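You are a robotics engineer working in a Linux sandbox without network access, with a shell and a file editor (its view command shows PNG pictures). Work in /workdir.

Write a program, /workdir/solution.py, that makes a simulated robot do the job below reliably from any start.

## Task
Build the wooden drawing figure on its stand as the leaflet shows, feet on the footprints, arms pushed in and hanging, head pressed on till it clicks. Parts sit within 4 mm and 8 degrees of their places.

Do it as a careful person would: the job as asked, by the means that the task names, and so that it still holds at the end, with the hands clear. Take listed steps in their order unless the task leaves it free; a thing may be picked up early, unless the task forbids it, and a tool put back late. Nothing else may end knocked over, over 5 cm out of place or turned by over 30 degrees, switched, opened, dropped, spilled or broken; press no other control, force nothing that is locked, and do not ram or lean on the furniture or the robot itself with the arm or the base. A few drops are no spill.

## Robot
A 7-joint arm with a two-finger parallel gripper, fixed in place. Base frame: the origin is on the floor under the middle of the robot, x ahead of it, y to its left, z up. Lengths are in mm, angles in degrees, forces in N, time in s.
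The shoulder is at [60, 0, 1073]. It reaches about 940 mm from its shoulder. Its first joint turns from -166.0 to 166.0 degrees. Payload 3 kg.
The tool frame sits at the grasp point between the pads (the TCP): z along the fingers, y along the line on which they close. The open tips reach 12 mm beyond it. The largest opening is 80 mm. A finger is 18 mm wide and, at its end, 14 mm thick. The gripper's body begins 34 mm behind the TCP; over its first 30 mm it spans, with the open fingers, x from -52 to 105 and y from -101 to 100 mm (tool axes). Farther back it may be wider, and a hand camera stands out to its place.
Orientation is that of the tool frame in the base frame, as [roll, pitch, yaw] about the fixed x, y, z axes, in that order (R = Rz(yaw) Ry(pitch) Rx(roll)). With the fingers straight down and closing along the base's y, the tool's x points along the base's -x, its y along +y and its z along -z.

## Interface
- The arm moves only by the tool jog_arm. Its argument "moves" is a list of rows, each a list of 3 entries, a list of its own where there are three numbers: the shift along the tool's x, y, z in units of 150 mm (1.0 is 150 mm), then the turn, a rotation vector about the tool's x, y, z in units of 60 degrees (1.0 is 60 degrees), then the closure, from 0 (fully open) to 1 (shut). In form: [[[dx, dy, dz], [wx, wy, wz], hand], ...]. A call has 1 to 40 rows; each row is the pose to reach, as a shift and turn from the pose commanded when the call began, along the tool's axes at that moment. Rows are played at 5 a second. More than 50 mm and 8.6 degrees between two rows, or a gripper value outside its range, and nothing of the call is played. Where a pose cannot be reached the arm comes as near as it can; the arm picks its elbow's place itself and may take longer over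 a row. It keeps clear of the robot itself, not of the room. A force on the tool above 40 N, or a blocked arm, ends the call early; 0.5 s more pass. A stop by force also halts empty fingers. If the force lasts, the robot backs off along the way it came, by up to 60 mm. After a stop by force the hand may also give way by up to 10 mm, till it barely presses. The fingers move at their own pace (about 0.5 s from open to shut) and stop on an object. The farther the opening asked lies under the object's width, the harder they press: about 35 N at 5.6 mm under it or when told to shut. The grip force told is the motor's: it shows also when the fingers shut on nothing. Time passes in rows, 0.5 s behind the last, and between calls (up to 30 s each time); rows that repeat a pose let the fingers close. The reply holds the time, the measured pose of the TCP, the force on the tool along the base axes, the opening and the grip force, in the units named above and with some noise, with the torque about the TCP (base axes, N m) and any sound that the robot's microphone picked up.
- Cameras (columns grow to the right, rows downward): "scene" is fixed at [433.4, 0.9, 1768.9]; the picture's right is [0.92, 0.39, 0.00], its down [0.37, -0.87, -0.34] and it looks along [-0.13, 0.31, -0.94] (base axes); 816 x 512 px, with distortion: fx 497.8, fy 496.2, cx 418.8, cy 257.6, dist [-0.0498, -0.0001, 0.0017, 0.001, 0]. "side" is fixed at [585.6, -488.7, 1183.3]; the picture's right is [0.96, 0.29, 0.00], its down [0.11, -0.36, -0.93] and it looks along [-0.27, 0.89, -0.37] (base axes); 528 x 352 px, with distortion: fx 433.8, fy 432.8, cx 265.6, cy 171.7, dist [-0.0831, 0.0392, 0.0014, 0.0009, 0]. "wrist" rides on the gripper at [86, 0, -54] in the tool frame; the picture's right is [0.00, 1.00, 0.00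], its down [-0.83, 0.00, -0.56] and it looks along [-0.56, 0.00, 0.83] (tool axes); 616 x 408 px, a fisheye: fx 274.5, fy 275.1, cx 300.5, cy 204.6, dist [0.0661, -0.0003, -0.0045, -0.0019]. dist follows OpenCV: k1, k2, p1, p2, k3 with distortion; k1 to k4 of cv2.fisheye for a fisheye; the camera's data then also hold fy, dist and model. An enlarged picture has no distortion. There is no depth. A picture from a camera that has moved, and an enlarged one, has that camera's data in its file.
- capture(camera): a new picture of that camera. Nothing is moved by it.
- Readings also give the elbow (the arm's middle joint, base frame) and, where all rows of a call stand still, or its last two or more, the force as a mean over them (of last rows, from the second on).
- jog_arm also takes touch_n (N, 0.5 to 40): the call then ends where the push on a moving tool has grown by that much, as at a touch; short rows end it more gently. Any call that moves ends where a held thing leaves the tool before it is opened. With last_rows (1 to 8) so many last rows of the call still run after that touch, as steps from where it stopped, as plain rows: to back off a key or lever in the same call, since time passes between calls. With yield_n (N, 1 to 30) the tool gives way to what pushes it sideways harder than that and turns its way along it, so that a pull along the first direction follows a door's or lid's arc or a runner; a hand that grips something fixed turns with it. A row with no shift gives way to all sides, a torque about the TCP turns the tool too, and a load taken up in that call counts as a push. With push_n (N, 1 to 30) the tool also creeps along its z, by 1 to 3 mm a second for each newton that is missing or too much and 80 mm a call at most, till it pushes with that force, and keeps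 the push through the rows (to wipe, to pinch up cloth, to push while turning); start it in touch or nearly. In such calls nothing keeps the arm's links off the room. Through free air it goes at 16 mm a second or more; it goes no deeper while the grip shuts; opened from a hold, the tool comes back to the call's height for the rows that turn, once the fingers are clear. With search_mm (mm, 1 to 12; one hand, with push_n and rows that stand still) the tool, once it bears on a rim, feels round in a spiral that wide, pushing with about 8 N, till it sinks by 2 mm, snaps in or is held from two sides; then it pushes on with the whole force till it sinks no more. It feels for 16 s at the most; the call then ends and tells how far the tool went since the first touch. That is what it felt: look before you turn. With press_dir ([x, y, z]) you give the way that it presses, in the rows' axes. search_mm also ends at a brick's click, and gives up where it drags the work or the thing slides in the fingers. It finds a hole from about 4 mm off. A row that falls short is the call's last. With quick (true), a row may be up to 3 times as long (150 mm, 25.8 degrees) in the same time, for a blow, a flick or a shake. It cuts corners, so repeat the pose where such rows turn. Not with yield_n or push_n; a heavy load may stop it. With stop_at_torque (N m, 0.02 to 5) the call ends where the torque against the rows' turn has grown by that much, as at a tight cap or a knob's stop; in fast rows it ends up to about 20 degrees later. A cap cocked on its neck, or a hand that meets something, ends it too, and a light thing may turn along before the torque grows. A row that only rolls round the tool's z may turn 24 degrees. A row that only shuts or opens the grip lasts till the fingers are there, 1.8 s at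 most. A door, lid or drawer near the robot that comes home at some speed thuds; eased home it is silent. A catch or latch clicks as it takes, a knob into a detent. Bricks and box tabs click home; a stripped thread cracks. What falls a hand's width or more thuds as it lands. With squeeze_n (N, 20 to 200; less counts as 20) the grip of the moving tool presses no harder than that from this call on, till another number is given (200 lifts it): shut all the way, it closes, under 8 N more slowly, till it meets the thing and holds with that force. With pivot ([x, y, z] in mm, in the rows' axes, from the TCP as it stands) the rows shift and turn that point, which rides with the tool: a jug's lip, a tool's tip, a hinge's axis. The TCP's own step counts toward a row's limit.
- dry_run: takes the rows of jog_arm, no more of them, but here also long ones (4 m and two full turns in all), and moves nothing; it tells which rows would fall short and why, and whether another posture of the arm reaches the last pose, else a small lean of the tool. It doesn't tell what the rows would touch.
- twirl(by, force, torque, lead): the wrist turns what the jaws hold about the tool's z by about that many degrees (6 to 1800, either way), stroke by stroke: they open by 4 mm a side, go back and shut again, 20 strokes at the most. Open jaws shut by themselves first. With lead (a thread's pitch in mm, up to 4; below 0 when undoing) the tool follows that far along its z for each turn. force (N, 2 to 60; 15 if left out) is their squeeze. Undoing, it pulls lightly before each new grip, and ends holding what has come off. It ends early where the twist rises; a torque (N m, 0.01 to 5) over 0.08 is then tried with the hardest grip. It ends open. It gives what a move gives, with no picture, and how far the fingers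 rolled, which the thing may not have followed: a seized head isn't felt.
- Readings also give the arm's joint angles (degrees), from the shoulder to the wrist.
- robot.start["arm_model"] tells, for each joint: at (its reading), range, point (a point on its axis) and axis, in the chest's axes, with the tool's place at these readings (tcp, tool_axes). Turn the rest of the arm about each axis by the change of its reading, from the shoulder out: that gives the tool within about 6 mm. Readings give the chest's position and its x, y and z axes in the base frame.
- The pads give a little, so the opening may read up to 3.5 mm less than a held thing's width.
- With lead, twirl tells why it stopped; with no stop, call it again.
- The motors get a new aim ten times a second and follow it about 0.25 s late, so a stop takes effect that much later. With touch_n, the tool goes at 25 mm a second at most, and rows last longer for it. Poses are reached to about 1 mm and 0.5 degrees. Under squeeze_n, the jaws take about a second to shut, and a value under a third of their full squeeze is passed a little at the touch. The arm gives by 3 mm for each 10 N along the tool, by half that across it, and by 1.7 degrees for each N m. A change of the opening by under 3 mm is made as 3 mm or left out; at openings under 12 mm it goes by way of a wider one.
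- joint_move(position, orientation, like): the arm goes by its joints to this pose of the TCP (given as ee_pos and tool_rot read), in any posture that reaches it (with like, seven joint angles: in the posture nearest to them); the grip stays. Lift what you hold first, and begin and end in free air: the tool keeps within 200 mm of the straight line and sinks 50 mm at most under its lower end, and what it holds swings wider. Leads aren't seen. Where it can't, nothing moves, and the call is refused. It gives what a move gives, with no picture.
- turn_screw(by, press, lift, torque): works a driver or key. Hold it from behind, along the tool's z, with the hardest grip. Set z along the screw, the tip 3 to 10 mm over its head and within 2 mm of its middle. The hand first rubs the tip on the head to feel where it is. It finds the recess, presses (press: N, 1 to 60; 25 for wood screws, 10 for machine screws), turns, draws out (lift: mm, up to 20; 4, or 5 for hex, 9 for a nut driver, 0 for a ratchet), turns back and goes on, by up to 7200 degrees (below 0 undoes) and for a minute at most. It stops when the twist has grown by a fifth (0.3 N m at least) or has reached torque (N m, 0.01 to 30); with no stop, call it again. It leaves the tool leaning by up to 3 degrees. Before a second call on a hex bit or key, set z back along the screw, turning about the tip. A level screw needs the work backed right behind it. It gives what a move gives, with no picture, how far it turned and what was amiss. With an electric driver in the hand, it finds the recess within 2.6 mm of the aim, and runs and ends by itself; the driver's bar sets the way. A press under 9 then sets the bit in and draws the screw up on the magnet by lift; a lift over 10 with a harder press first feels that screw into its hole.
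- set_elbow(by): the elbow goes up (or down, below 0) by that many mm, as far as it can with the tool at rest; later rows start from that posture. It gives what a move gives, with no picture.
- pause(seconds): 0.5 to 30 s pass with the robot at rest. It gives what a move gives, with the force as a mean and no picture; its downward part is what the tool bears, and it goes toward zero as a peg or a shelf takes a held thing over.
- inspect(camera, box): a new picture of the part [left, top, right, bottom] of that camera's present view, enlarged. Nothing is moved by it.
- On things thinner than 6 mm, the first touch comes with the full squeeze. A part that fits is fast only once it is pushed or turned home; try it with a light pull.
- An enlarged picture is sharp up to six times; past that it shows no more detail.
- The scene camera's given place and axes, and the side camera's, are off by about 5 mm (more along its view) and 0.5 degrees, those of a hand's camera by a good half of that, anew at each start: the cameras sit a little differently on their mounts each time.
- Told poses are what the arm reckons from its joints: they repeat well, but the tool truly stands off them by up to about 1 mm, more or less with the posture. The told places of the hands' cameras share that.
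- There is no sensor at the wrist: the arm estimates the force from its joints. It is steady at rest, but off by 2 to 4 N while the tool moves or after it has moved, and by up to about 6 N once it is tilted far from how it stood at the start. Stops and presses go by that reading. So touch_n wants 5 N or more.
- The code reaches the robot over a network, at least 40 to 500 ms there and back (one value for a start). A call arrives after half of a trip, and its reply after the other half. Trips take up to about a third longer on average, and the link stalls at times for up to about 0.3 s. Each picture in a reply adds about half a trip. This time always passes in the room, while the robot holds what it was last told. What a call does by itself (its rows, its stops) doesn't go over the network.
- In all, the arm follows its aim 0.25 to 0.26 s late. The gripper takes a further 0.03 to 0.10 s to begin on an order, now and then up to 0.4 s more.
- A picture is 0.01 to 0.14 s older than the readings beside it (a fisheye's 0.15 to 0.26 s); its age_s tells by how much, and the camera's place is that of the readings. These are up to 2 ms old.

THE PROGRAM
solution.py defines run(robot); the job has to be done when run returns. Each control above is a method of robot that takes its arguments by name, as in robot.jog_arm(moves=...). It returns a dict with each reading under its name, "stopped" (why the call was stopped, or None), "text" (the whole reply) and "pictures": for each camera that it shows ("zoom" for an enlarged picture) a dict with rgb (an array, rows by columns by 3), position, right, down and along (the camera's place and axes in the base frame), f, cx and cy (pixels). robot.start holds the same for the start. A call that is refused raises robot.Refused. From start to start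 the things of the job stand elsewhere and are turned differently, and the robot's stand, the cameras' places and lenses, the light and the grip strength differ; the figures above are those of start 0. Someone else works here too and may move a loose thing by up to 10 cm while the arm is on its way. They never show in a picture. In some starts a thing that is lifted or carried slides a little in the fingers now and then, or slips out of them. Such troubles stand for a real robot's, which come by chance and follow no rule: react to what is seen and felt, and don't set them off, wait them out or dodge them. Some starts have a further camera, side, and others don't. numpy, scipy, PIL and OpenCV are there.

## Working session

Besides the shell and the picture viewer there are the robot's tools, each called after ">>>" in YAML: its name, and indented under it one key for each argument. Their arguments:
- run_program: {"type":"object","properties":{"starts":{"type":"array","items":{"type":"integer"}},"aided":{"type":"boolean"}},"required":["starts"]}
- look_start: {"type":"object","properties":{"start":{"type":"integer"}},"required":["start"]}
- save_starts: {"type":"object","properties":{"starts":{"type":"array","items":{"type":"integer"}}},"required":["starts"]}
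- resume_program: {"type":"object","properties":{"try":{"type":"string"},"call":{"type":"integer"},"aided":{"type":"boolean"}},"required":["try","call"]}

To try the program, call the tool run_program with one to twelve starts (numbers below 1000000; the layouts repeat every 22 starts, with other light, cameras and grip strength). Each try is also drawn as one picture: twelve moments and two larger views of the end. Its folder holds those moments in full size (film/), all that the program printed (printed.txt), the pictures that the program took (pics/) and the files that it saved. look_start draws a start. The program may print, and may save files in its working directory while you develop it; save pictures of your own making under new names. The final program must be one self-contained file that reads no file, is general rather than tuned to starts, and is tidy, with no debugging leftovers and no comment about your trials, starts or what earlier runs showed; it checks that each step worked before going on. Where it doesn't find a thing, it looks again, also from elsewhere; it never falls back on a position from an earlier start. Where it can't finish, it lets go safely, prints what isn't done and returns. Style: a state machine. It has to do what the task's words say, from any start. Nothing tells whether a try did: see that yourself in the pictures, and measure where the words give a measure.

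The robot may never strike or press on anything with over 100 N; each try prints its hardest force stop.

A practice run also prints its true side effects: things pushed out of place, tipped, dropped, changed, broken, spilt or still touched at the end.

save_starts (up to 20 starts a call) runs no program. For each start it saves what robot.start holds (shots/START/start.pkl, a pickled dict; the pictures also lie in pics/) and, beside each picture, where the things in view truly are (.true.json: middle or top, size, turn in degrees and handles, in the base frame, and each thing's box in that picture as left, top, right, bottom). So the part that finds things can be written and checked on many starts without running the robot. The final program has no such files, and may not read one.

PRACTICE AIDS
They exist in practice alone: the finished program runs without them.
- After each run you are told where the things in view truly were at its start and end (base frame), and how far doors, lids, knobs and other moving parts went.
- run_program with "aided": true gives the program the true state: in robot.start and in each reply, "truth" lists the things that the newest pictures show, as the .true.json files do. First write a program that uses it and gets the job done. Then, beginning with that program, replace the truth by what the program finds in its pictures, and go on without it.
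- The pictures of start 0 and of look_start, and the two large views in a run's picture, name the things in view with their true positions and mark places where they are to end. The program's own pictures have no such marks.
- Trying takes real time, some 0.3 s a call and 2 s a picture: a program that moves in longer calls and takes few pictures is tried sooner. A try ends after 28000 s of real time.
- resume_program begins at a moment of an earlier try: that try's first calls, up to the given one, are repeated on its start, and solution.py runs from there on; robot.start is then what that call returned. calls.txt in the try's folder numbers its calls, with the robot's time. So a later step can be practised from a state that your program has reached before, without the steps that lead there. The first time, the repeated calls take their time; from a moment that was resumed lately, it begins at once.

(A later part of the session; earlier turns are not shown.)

View /tmp/m.png

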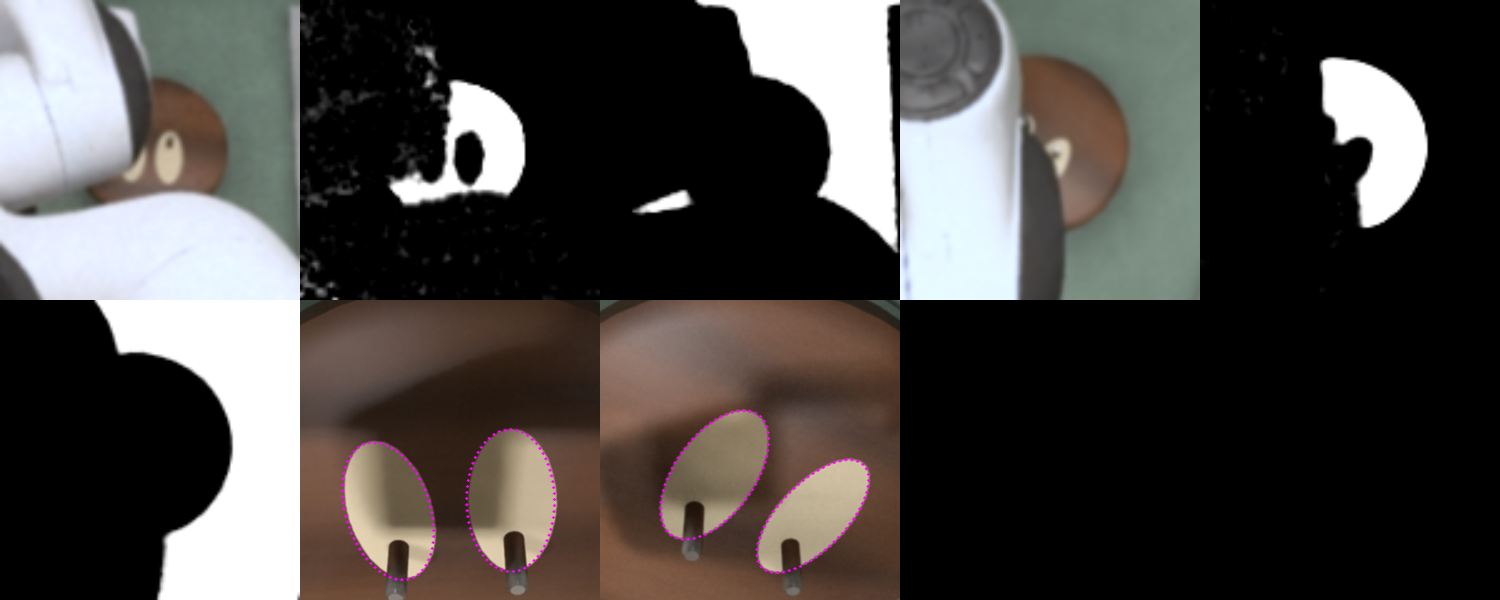

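```bash
cd /workdir && ls -la src dev && wc -l src/* && cat src/a_head.py
```

```text
dev:
total 148
drwxr-xr-x 2 agent agent 4096 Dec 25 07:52 .
drwxr-xr-x 8 agent agent 4096 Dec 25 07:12 ..
-rw-r--r-- 1 agent agent 2667 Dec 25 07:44 base.py
-rw-r--r-- 1 agent agent 1505 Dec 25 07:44 c1.py
-rw-r--r-- 1 agent agent 1068 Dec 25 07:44 e1.py
-rw-r--r-- 1 agent agent 2295 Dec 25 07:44 e10.py
-rw-r--r-- 1 agent agent  498 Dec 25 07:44 e11.py
-rw-r--r-- 1 agent agent  600 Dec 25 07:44 e12.py
-rw-r--r-- 1 agent agent 1197 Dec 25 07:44 e13.py
-rw-r--r-- 1 agent agent 1873 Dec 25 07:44 e2.py
-rw-r--r-- 1 agent agent 1873 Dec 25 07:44 e3.py
-rw-r--r-- 1 agent agent 2458 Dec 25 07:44 e4.py
-rw-r--r-- 1 agent agent 2149 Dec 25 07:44 e5.py
-rw-r--r-- 1 agent agent 1623 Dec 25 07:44 e6.py
-rw-r--r-- 1 agent agent 3746 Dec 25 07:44 e7.py
-rw-r--r-- 1 agent agent 3456 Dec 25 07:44 e8.py
-rw-r--r-- 1 agent agent 2035 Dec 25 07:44 e9.py
-rw-r--r-- 1 agent agent 1100 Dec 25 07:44 g1.py
-rw-r--r-- 1 agent agent 1542 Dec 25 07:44 g2.py
-rw-r--r-- 1 agent agent  656 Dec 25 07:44 g3.py
-rw-r--r-- 1 agent agent 3071 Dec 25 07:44 g4.py
-rw-r--r-- 1 agent agent 1615 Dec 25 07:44 g5.py
-rw-r--r-- 1 agent agent 2642 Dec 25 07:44 g6.py
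-rw-r--r-- 1 agent agent 1965 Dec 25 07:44 g7.py
-rw-r--r-- 1 agent agent 4997 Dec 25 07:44 geo.py
-rw-r--r-- 1 agent agent 3929 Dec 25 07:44 kin.py
-rw-r--r-- 1 agent agent 1808 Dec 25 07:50 lib.py
-rw-r--r-- 1 agent agent  760 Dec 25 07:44 model0.py
-rw-r--r-- 1 agent agent  727 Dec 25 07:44 mont.py
-rw-r--r-- 1 agent agent  843 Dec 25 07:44 t1.py
-rw-r--r-- 1 agent agent  766 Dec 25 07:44 t2.py
-rw-r--r-- 1 agent agent  429 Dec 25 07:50 t3.py
-rw-r--r-- 1 agent agent 1922 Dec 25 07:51 t4.py
-rw-r--r-- 1 agent agent 1299 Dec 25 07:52 t5.py
-rw-r--r-- 1 agent agent 1864 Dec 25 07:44 xp.py
-rw-r--r-- 1 agent agent 3948 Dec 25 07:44 xq.py

src:
total 64
drwxr-xr-x 2 agent agent  4096 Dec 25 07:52 .
drwxr-xr-x 8 agent agent  4096 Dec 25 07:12 ..
-rw-r--r-- 1 agent agent  7605 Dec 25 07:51 a_head.py
-rw-r--r-- 1 agent agent  4082 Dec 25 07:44 b_chain.py
-rw-r--r-- 1 agent agent 12081 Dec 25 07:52 c_vision.py
-rw-r--r-- 1 agent agent 12138 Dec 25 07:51 d_find.py
-rw-r--r-- 1 agent agent  5197 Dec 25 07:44 e_room.py
-rw-r--r-- 1 agent agent  8446 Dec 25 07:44 f_hand.py
  196 src/a_head.py
   71 src/b_chain.py
  240 src/c_vision.py
  222 src/d_find.py
  105 src/e_room.py
  164 src/f_hand.py
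  998 total
"""Builds the wooden drawing figure on its stand.

Things are found and measured by matching their known outlines to pictures of the hand camera. A state machine
then takes the parts in the leaflet's order: look, grip, measure the part in the hand, put it on, check it.
Lengths are in mm, angles in degrees, forces in N. A pose is a 4 x 4 matrix, in the base frame unless named otherwise.
"""
import math
from dataclasses import dataclass

import cv2
import numpy as np
from scipy import ndimage
from scipy.spatial import ConvexHull, cKDTree
from scipy.spatial.transform import Rotation

X, Y, Z = np.eye(3)


# ---------------------------------------------------------------------------------------------------- geometry

def unit(v):
    return np.asarray(v, float) / np.linalg.norm(v)


def heading(azimuth):
    return np.array([math.cos(math.radians(azimuth)), math.sin(math.radians(azimuth)), 0.0])


def azimuth_of(v):
    return math.degrees(math.atan2(v[1], v[0]))


def angle_between(a, b):
    return math.degrees(math.acos(np.clip(unit(a) @ unit(b), -1, 1)))


def pose(p=(0, 0, 0), R=np.eye(3)):
    T = np.eye(4)
    T[:3, :3], T[:3, 3] = R, p
    return T


def shift(x=0.0, y=0.0, z=0.0):
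    return pose((x, y, z))


def moved(T, by):
    return pose(by) @ T


def turn(axis, degrees, about=(0, 0, 0)):
    R = Rotation.from_rotvec(np.multiply(axis, degrees), degrees=True).as_matrix()
    return pose(about - R @ about, R)


def axes(z, x):
    """The rotation with this z axis whose x axis is nearest to x."""
    z = unit(z)
    x = unit(x - z * (x @ z))
    return np.column_stack([x, np.cross(z, x), z])


def apply(T, points):
    """Points moved by a pose, or by each of several poses."""
    moved_points = np.asarray(points, float) @ np.swapaxes(T[..., :3, :3], -1, -2)
    return moved_points + (T[:3, 3] if T.ndim == 2 else T[:, None, :3, 3])


def invert(T):
    return pose(-T[:3, :3].T @ T[:3, 3], T[:3, :3].T)


def rotation_vector(R):
    return Rotation.from_matrix(R).as_rotvec(degrees=True)


def grid(*ticks):
    return np.stack(np.meshgrid(*ticks, indexing="ij"), -1).reshape(-1, len(ticks))


def box(low, high):
    return grid(*zip(low, high)).astype(float)


def lathe(*rings, at=(0, 0, 0)):
    """Points of a convex turned body; a ring is (z, radius) or (z, half width along x, half width along y)."""
    a = np.linspace(0, 2 * np.pi, 40, endpoint=False)
    return np.vstack([np.column_stack([r[1] * np.cos(a), r[-1] * np.sin(a), np.full(len(a), r[0])])
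                      for r in rings]) + at


def peg(root, tip):
    return lathe((root, 3.5), (tip - 1.7, 3.5), (tip, 2.35))


class Shape:
    """A body made of convex pieces, in its own frame."""

    def __init__(self, *pieces, cell=3.0):
        self.pieces = pieces
        self.corners = np.vstack(pieces)
        self.low, self.high = self.corners.min(0), self.corners.max(0)
        self.middle = (self.low + self.high) / 2
        self.radius = np.linalg.norm(self.corners - self.middle, axis=1).max()
        self.faces = [ConvexHull(p, qhull_options="QJ").equations for p in pieces]
        cells = grid(*[np.arange(m - cell * n, m + cell * n + 1, cell)
                       for m, n in zip(self.middle, np.ceil((self.high - self.middle) / cell) + 3)])
        depth, normal = self.distance(cells)
        self.inside = cells[depth < 0]
        self.around = cells[(depth > 1.5 * cell) & (depth < 3 * cell)]
        near = np.abs(depth) < cell * 0.6
        self.skin = cells[near] - depth[near, None] * normal[near]

    def distance(self, points):
        """How far points lie outside the body (about), and the outward direction there."""
        depth, normal = np.full(len(points), np.inf), np.zeros((len(points), 3))
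        for faces in self.faces:
            gaps = points @ faces[:, :3].T + faces[:, 3]
            face, gap = gaps.argmax(1), gaps.max(1)
            nearer = gap < depth
            depth[nearer], normal[nearer] = gap[nearer], faces[face[nearer], :3]
        return depth, normal


@dataclass(eq=False)
class Thing:
    kind: str
    T: np.ndarray

    @property
    def shape(self):
        return SHAPES[self.kind]

    @property
    def middle(self):
        return apply(self.T, self.shape.middle)

    @property
    def corners(self):
        return apply(self.T, self.shape.corners)

    @property
    def pieces(self):
        return [apply(self.T, p) for p in self.shape.pieces]

    @property
    def skin(self):
        return apply(self.T, self.shape.skin)


# ---------------------------------------------------------------------------------------------------- the kit
# A part's frame: the origin in the mouth of its hole, z up as built, toes towards -y. An arm's origin is in its
# shoulder ball, with the peg along x. The stand's origin is on its top, between the pins.

HALF_FOOT = np.array([[7.9, 10.6, 0], [10.1, -19.1, 0], [5.2, -34.6, 0], [6.5, 10.7, 11], [8.6, -6.4, 10.2],
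                      [9.4, -20.8, 6.9], [5.5, -34.5, 4.9]])
SHAPES = {
    "lower leg": Shape(np.vstack([HALF_FOOT, HALF_FOOT * [-1, 1, 1]]),
                       lathe((10.5, 5), (13.1, 7.1), (16.7, 8), (19.1, 7.5), (21.2, 6.5)),
                       lathe((21.2, 6.8), (59.2, 10.52), (71, 9.2)),
                       lathe((70.5, 7.6), (72.4, 8.5), (77.8, 9.5), (81.4, 8.9), (84, 7.45)), peg(84, 100)),
    "thigh": Shape(lathe((0, 9.55), (44.2, 12.6), (56.9, 10.55)),
                   lathe((57, 8.5), (60.1, 10), (63.7, 10.5), (68, 9.5), (70.9, 7.45)), peg(70.9, 84.9)),
    "hip block": Shape(lathe((0, 26.2, 16.1), (3.1, 28.9, 17.85), (11.6, 29.35, 18.2), (24, 27, 16.75),
                             (32.2, 22.9, 14.25)), peg(32.2, 70.1)),
    "waist ball": Shape(lathe((0, 14.6), (4.6, 16.45), (9, 16.95), (13.4, 16.45), (18, 14.5))),
    "chest block": Shape(lathe((0, 20.7, 12.5), (20.6, 27.2, 16.3), (40.4, 30.8, 18.55), (53.9, 30.5, 18.3),
                               (59, 26.1, 15.65)), peg(59, 74)),
    "head": Shape(lathe((0, 7.52), (11, 7.52)),
                  lathe((11, 7.55), (15, 11), (23.8, 14.15), (34, 15.5), (43, 14.3), (49.6, 10.45), (52.6, 4.8))),
    "arm": Shape(lathe(*[(11 * math.sin(a), 11 * math.cos(a)) for a in np.linspace(-1.4, 1.4, 11)]),
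                 peg(8, 27)[:, [2, 0, 1]],
                 lathe((-8, 7.4), (-21.6, 8.3), (-56, 6.5)), lathe((-56, 6.4), (-67, 6.7), (-80, 6), (-108, 4.1)),
                 lathe((-108, 3, 4.5), (-117.3, 3.7, 8.7), (-128, 2.9, 6.4), (-132, 0.9, 2.2))),
    "stand": Shape(lathe((-22, 72), (0, 72)), *[lathe((0, 3), (20, 3), at=(x, 0, 0)) for x in (-17, 17)], cell=5),
    "board": Shape(box((-130, -150, -9), (130, 150, 0)), cell=8),
    "hanger": Shape(box((-12, -12, 0), (12, 12, 128)), box((-30.5, -12, 128), (30.5, 12, 152)), cell=4),
    "leaflet": Shape(np.vstack([box((-210, 0, 0), (210, 4, 0)), box((-210, 189, 265), (210, 193, 265))]), cell=12),
}
FOOTPRINTS = [lathe((0, 12.1, 26.1), at=(x, -12, 0)) for x in (-17, 17)]
ROUND = ("thigh", "waist ball", "head")
# The ways a part can rest: what points up then, and the step in degrees at which its heading is tried.
RESTING = {
    "lower leg": [(Z, 15), ((1, 0.15, 0), 12), ((-1, 0.15, 0), 12), (-Y, 12)],
    "thigh": [(Z, 360), ((1, 0, -0.03), 12)],
    "hip block": [(Z, 15), (Y, 15)],
    "waist ball": [(Z, 360), ((0.5, 0, 0.87), 45), (X, 30)],
    "chest block": [(Z, 15), ((0, 1, 0.1), 15)],
    "head": [((0.97, 0, 0.22), 15), (Z, 360)],
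    "arm": [((-0.25, 0.97, 0), 8), ((-0.25, -0.97, 0), 8), (X, 8)],
}
BOARD_PINS = np.zeros((0, 3))

NOMINAL_TABLE_HEIGHT = 741
TALLEST_THING = 280
TRANSIT_MARGIN = 18
```

```bash
cd /workdir && cat src/b_chain.py src/c_vision.py
```

```text
# ---------------------------------------------------------------------------------------------------- kinematics

class Chain:
    """The arm's joints: where the links are, and which angles give a pose."""

    def __init__(self, start):
        model = start["arm_model"]
        chest = np.array(start["chest position"], float)
        self.at = np.array(model["at"], float)
        self.low, self.high = np.array(model["range"], float).T
        self.point = np.array(model["point"], float) + chest
        self.axis = np.array([unit(axis) for axis in model["axis"]])
        self.cross = np.array([np.cross(np.eye(3), axis) for axis in self.axis])
        self.tool = pose(model["tcp"] + chest, Rotation.from_matrix(np.transpose(model["tool_axes"])).as_matrix())

    def forward(self, q):
        """Tool poses, and each joint's point and axis, for rows of angles."""
        change = np.radians(np.atleast_2d(q) - self.at)
        R, t = np.tile(np.eye(3), (len(change), 1, 1)), np.zeros((len(change), 3))
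        points, directions = [], []
        for j, K in enumerate(self.cross):
            points.append(R @ self.point[j] + t)
            directions.append(R @ self.axis[j])
            sin, cos = np.sin(change[:, j, None, None]), np.cos(change[:, j, None, None])
            R = R @ (np.eye(3) + sin * K + (1 - cos) * (K @ K))
            t = points[-1] - R @ self.point[j]
        T = np.tile(np.eye(4), (len(change), 1, 1))
        T[:, :3, :3], T[:, :3, 3] = R, t
        return T @ self.tool, np.stack(points, 1), np.stack(directions, 1)

    def strain(self, q):
        """How far a posture is from an easy one, with the elbow up and no joint near its end."""
        room = np.minimum(q - self.low, self.high - q)
        return (np.sum((np.clip(25 - room, 0, None) / 15) ** 2, -1)
                + (q[..., 2] / 70) ** 2 + (q[..., 4] / 130) ** 2)

    def solve(self, goals, seeds, ease=True, steps=45):
        """Angles for each goal from each seed, and whether they reach it."""
        q = np.array(seeds, float)
        goals = np.broadcast_to(goals, (len(q), 4, 4))
        for step in range(steps + 1):
            T, points, directions = self.forward(q)
            miss = np.hstack([(goals[:, :3, 3] - T[:, :3, 3]) / 300,
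                              Rotation.from_matrix(goals[:, :3, :3] @ T[:, :3, :3].transpose(0, 2, 1)).as_rotvec()])
            size = np.linalg.norm(miss, axis=1)
            if step == steps:
                return q, size < 0.002
            Jt = np.concatenate([np.cross(directions, T[:, None, :3, 3] - points) / 300, directions], 2)
            J = Jt.transpose(0, 2, 1)
            inverse = Jt @ np.linalg.inv(J @ Jt + 0.002 * np.eye(6))
            move = np.degrees(inverse @ (miss * np.minimum(1, 0.5 / (size + 1e-9))[:, None])[..., None])[..., 0]
            if ease and step < steps - 8:
                slope = self.strain(q[:, None] + np.eye(7)) - self.strain(q[:, None] - np.eye(7))
                move -= ((np.eye(7) - inverse @ J) @ np.clip(120 * slope, -8, 8)[..., None])[..., 0]
            q = np.clip(q + move, self.low + 2, self.high - 2)

    def postures(self, goals, near=None):
        """The easiest posture for each goal, rather one near these angles, and its strain (infinite where none)."""
        goals = np.reshape(goals, (-1, 4, 4))
        wrist = goals[:, :3, 3] - 210 * goals[:, :3, 2] - self.point[0]
        seeds = np.array([[0, 10, 0, 120, roll, bend, last] for roll, bend in ((0, 50), (80, 60), (-80, 60))
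                          for last in (-150, -45, 60)], float)
        q = np.tile(seeds, (len(goals), 1, 1))
        q[:, :, 0] = np.degrees(np.arctan2(wrist[:, 1], wrist[:, 0]))[:, None]
        q, good = self.solve(np.repeat(goals, len(seeds), 0), q.reshape(-1, 7))
        cost = np.where(good, self.strain(q), np.inf).reshape(len(goals), -1)
        way = 0 if near is None else np.abs(q - near).max(1).reshape(cost.shape) / 200
        best, rows = (cost + way).argmin(1), np.arange(len(goals))
        return q.reshape(len(goals), -1, 7)[rows, best], cost[rows, best]


# ---------------------------------------------------------------------------------------------------- pictures

def ramp(x, low, high):
    return np.clip((x - low) / (high - low), 0, 1)


def colour_traits(rgb):
    """Warmth (red over blue), redness beyond that of the parts' wood, and brightness of balanced colours."""
    red, green, blue = np.moveaxis(np.log(rgb + 14), -1, 0)
    return red - blue, red - green - 0.39 * (red - blue), rgb[..., 1]


def wood(rgb):
    warmth, redness, light = colour_traits(rgb)
    return ramp(warmth, 0.17, 0.31) * ramp(redness, 0.1, 0.055) * ramp(redness, -0.115, -0.07) * ramp(light, 12, 28)


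def cream(rgb):
    warmth, redness, light = colour_traits(rgb)
    return ramp(redness, 0.03, -0.02) * ramp(warmth, 0.03, 0.1) * ramp(light, 30, 50)


def brown(rgb):
    return ramp(colour_traits(rgb)[1], 0.015, 0.05)


def green(rgb):
    warmth, redness, _ = colour_traits(rgb)
    return ramp(redness, -0.04, -0.08) * ramp(warmth, 0.2, 0.12)


def grey(rgb):
    warmth, redness, light = colour_traits(rgb)
    return ramp(np.abs(redness), 0.07, 0.04) * ramp(warmth, 0.22, 0.12) * ramp(light, 45, 75)


def dark(rgb):
    warmth, redness, light = colour_traits(rgb)
    return ramp(light, 125, 85) * ramp(warmth, 0.08, 0.0) * ramp(redness, -0.07, -0.04)


def white_balance(rgb, otherwise):
    """Channel gains that make the grey boards neutral, judged from the green table top."""
    pixels = cv2.blur(rgb, (5, 5))[::4, ::4].reshape(-1, 3) + 1.0
    u, v = np.log(pixels[:, 0] / pixels[:, 1]), np.log(pixels[:, 2] / pixels[:, 1])
    table = (u + v < -0.18) & (u < 0.02) & (pixels[:, 1] > 60) & (pixels[:, 1] < 235)
    if table.mean() < 0.04:
        return otherwise
    return np.exp([-0.145 - np.median(u[table]), 0, -0.09 - np.median(v[table])])


def camera_pose(picture):
    R = np.column_stack([picture["right"], picture["down"], picture["along"]])
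    return pose(picture["position"], Rotation.from_matrix(R).as_matrix())


class View:
    """A picture without distortion, with its camera's pose; `covered` marks where the hand is in the way."""

    def __init__(self, picture, gains):
        rgb, self.f = picture["rgb"], picture["f"]
        self.centre = np.array([picture["cx"], picture["cy"]], float)
        self.size = np.array(rgb.shape[1::-1])
        if any(picture.get("dist", ())):
            K = np.array([[self.f, 0, self.centre[0]], [0, picture["fy"], self.centre[1]], [0, 0, 1]])
            plain = np.array([[self.f, 0, self.centre[0]], [0, self.f, self.centre[1]], [0, 0, 1]])
            rgb = cv2.undistort(rgb, K, np.array(picture["dist"], float), None, plain)
        self.gains = white_balance(rgb, gains)
        self.rgb = cv2.GaussianBlur((rgb * self.gains).astype(np.float32), (0, 0), 0.8)
        self.told = self.T = camera_pose(picture)
        self.covered = np.zeros(rgb.shape[:2], bool)
        self.maps = {}

    def colour_map(self, colour):
        """How much each pixel has this colour; not a number where it tells nothing."""
        if colour not in self.maps:
            self.maps[colour] = np.where(self.covered, np.nan, colour(self.rgb)).astype(np.float32)
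        return self.maps[colour]

    def project(self, points):
        local = (np.asarray(points) - self.T[:3, 3]) @ self.T[:3, :3]
        return self.f * local[..., :2] / np.maximum(local[..., 2:], 5) + self.centre

    def sample(self, image, pixels, outside):
        """The image's values at these pixels."""
        column, row = np.moveaxis(np.rint(pixels).astype(int), -1, 0)
        within = (column >= 0) & (row >= 0) & (column < self.size[0]) & (row < self.size[1])
        return np.where(within, image[row * within, column * within], outside)

    def on_plane(self, pixels, height):
        rays = np.column_stack([(pixels - self.centre) / self.f, np.ones(len(pixels))]) @ self.T[:3, :3].T
        return self.T[:3, 3] + rays * ((height - self.T[2, 3]) / np.minimum(rays[:, 2:], -1e-3))

    def scale(self, point):
        """Pixels for each mm at this point."""
        return self.f / max((point - self.T[:3, 3]) @ self.T[:3, 2], 5)

    def silhouette(self, pieces, grow=0):
        mask = np.zeros(self.covered.shape, np.uint8)
        for piece in pieces:
            if ((piece - self.T[:3, 3]) @ self.T[:3, 2]).max() > 5:
                hull = cv2.convexHull(np.rint(np.clip(self.project(piece), -2e4, 2e4) * 8).astype(np.int32))
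                cv2.fillConvexPoly(mask, hull, 1, shift=3)
        if grow:
            mask = cv2.dilate(mask, cv2.getStructuringElement(cv2.MORPH_ELLIPSE, (2 * grow + 1,) * 2))
        return mask > 0

    def outline(self, pieces, step):
        """Points on the outline of a body, with their pixels and outward normals in the picture."""
        found, polygons = [], []
        for number, piece in enumerate(pieces):
            pixels = self.project(piece)
            hull = cv2.convexHull(pixels.astype(np.float32), returnPoints=False)[:, 0]
            if len(hull) < 3:
                continue
            sides = pixels[np.roll(hull, -1)] - pixels[hull]
            lengths = np.linalg.norm(sides, axis=1) + 1e-9
            normals = sides[:, ::-1] * [1, -1] / lengths[:, None]
            ends = np.cumsum(lengths)
            stations = np.arange(step / 2, min(ends[-1], 1500 * step), step)
            side = np.searchsorted(ends, stations)
            back = ((ends[side] - stations) / lengths[side])[:, None]
            points = piece[hull[side]] * back + piece[np.roll(hull, -1)[side]] * (1 - back)
            found.append(np.column_stack([points, normals[side], np.full(len(side), number)]))
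            polygons.append((number, normals, np.sum(normals * pixels[hull], 1)))
        found = np.vstack(found + [np.zeros((0, 6))])
        points, normals, owner = found[:, :3], found[:, 3:5], found[:, 5]
        pixels = self.project(points)
        free = np.ones(len(points), bool)
        for number, sides, offsets in polygons:
            free &= (owner == number) | (((pixels + normals) @ sides.T - offsets).max(1) > 0)
        return points[free], pixels[free], normals[free]

    def edges(self, pixels, normals, reach, colour):
        """Along each normal, the offset to the likeliest edge of a body of this colour, and how clear it is."""
        steps = np.arange(-reach - 4, reach + 5)
        line = (pixels[:, None] + steps[:, None] * normals[:, None]).astype(np.float32)
        rgb = cv2.remap(self.rgb, line[..., 0], line[..., 1], cv2.INTER_LINEAR, borderMode=cv2.BORDER_REPLICATE)
        likeness, level = colour(rgb), np.log(rgb + 30)
        i, rows = np.arange(4, len(steps) - 4), np.arange(len(pixels))
        jump = level[:, i + 1] - level[:, i - 1]
        change = np.linalg.norm(jump - 0.6 * jump.mean(2, keepdims=True), axis=2)
        inner, outer = (likeness[:, i - 2] + likeness[:, i - 3]) / 2, (likeness[:, i + 3] + likeness[:, i + 4]) / 2
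        clear = inner * (1 - 0.8 * outer) * change / (change + 0.06)
        best = np.argmax(clear * np.exp(-0.5 * (steps[i] / reach) ** 2), 1)
        at = i[best]
        first, last = rgb[rows, at - 3], rgb[rows, at + 3]
        span = (first - last)[:, None]
        share = np.sum((rgb[rows[:, None], at[:, None] + np.arange(-2, 3)] - last[:, None]) * span, 2)
        share = np.clip(share / (np.sum(span ** 2, 2) + 1e-6), 0, 1)
        return steps[at] - 2.5 + share.sum(1), clear[rows, best]

    def match(self, pieces, reach, colour, hidden, step):
        """Outline points that can be seen, their normals, the offsets to the edges and the edges' clearness."""
        points, pixels, normals = self.outline(pieces, step)
        seen = ~(self.sample(hidden, pixels - 3 * normals, True) | self.sample(hidden, pixels + 3 * normals, True))
        if not seen.any():
            return points[seen], normals[seen], np.zeros(0), np.zeros(0)
        return (points[seen], normals[seen]) + self.edges(pixels[seen], normals[seen], reach, colour)

    def pull(self, points, normals):
        """How many pixels each point moves along its normal for each mm that it moves in the room."""
        local = (points - self.T[:3, 3]) @ self.T[:3, :3]
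        slope = np.column_stack([normals, -np.sum(normals * local[:, :2], 1) / local[:, 2]])
        return (slope * (self.f / local[:, 2:])) @ self.T[:3, :3].T


def doubt(along, about, R=np.eye(3)):
    """The weight of a guess of a pose that is this many mm and degrees unsure, along and about the axes R."""
    weight = np.zeros((6, 6))
    weight[:3, :3] = R @ np.diag(np.ones(3) / np.square(along)) @ R.T
    weight[3:, 3:] = R @ np.diag(np.ones(3) / np.square(about)) @ R.T
    return weight


@dataclass
class Fit:
    T: np.ndarray
    support: float
    seen: int


def edge_equations(view, pieces, about, reach, colour, hidden, step):
    """One row for each outline point: how it moves with the body (6 numbers), its offset from the edge, the edge's
    clearness, and the offsets that count as usual and as right."""
    scale = view.scale(about)
    span = int(np.clip(reach * scale, 3, 70))
    points, normals, offsets, clear = view.match(pieces, span, colour, hidden, step)
    pull, ones = view.pull(points, normals), np.ones(len(points))
    return np.column_stack([pull, np.radians(np.cross(points - about, pull)), offsets, clear,
                            ones * max(0.7, span / 5), ones * max(1.5, 0.3 * scale)])


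def robust_move(rows, weight, away):
    """The move that best meets the rows and a guess, heeding stray rows little, and which rows it meets."""
    J, (offsets, clear, spread, tolerance) = rows[:, :-4], rows[:, -4:].T
    move = np.zeros(len(away))
    for widen in (3, 2, 1.4, 1, 1):
        trust = ramp(clear, 0.05, 0.45) / (1 + ((offsets - J @ move) / (spread * widen)) ** 2) ** 1.5
        trust = trust / (2 * spread) ** 2
        move = np.linalg.solve((J.T * trust) @ J + weight, (J.T * trust) @ offsets - weight @ away)
    return move, (np.abs(offsets - J @ move) < tolerance) & (clear > 0.08)


def fit_pose(views, pieces, guess, weight, reaches, colour=wood, hidden=None, step=5):
    """Moves a body from a guess till its outline lies on the edges in the views, sought within `reaches` (mm).

    The result's support is the share of the visible outline that found an edge.
    """
    hidden = hidden or [view.covered for view in views]
    corners = np.vstack(pieces)
    middle = (corners.min(0) + corners.max(0)) / 2
    T, agreed = guess, np.zeros(0)
    for reach in reaches:
        about, placed = apply(T, middle), [apply(T, p) for p in pieces]
        rows = np.vstack([edge_equations(view, placed, about, reach, colour, mask, step)
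                          for view, mask in zip(views, hidden)])
        away = np.r_[about - apply(guess, middle), rotation_vector(T[:3, :3] @ guess[:3, :3].T)]
        move, agreed = robust_move(rows, weight, away)
        T = moved(turn(move[3:], 1, about) @ T, move[:3])
    return Fit(T, float(agreed.mean()) if len(agreed) else 0.0, len(agreed))


def fit_mount(views, stand):
    """How the hand camera truly sits on its mount, from views of the footprints; with the fit of the stand."""
    weight = np.diag(1 / np.square([50, 50, 50, 0.01, 0.01, 50, 5, 5, 5, 0.8, 0.8, 0.8]))
    error = np.zeros(6)
    for reach in (12, 10, 8, 6, 4, 2, 1, 0.6, 0.6):
        mount, about, rows = moved(turn(error[3:], 1), error[:3]), stand[:3, 3], []
        for view in views:
            view.T = view.told @ mount
            body = edge_equations(view, [apply(stand, p) for p in FOOTPRINTS], about, reach, cream, view.covered, 6)
            swing = body[:, 3:6] + np.radians(np.cross(about - view.T[:3, 3], body[:, :3]))
            R = view.T[:3, :3]
            rows.append(np.column_stack([body[:, :6], -body[:, :3] @ R, -swing @ R, body[:, 6:]]))
        move, agreed = robust_move(np.vstack(rows), weight, np.r_[np.zeros(6), error])
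        stand, error = moved(turn(move[3:6], 1, about) @ stand, move[:3]), error + move[6:]
    return mount, Fit(stand, float(agreed.mean()) if len(agreed) else 0.0, len(agreed))
```

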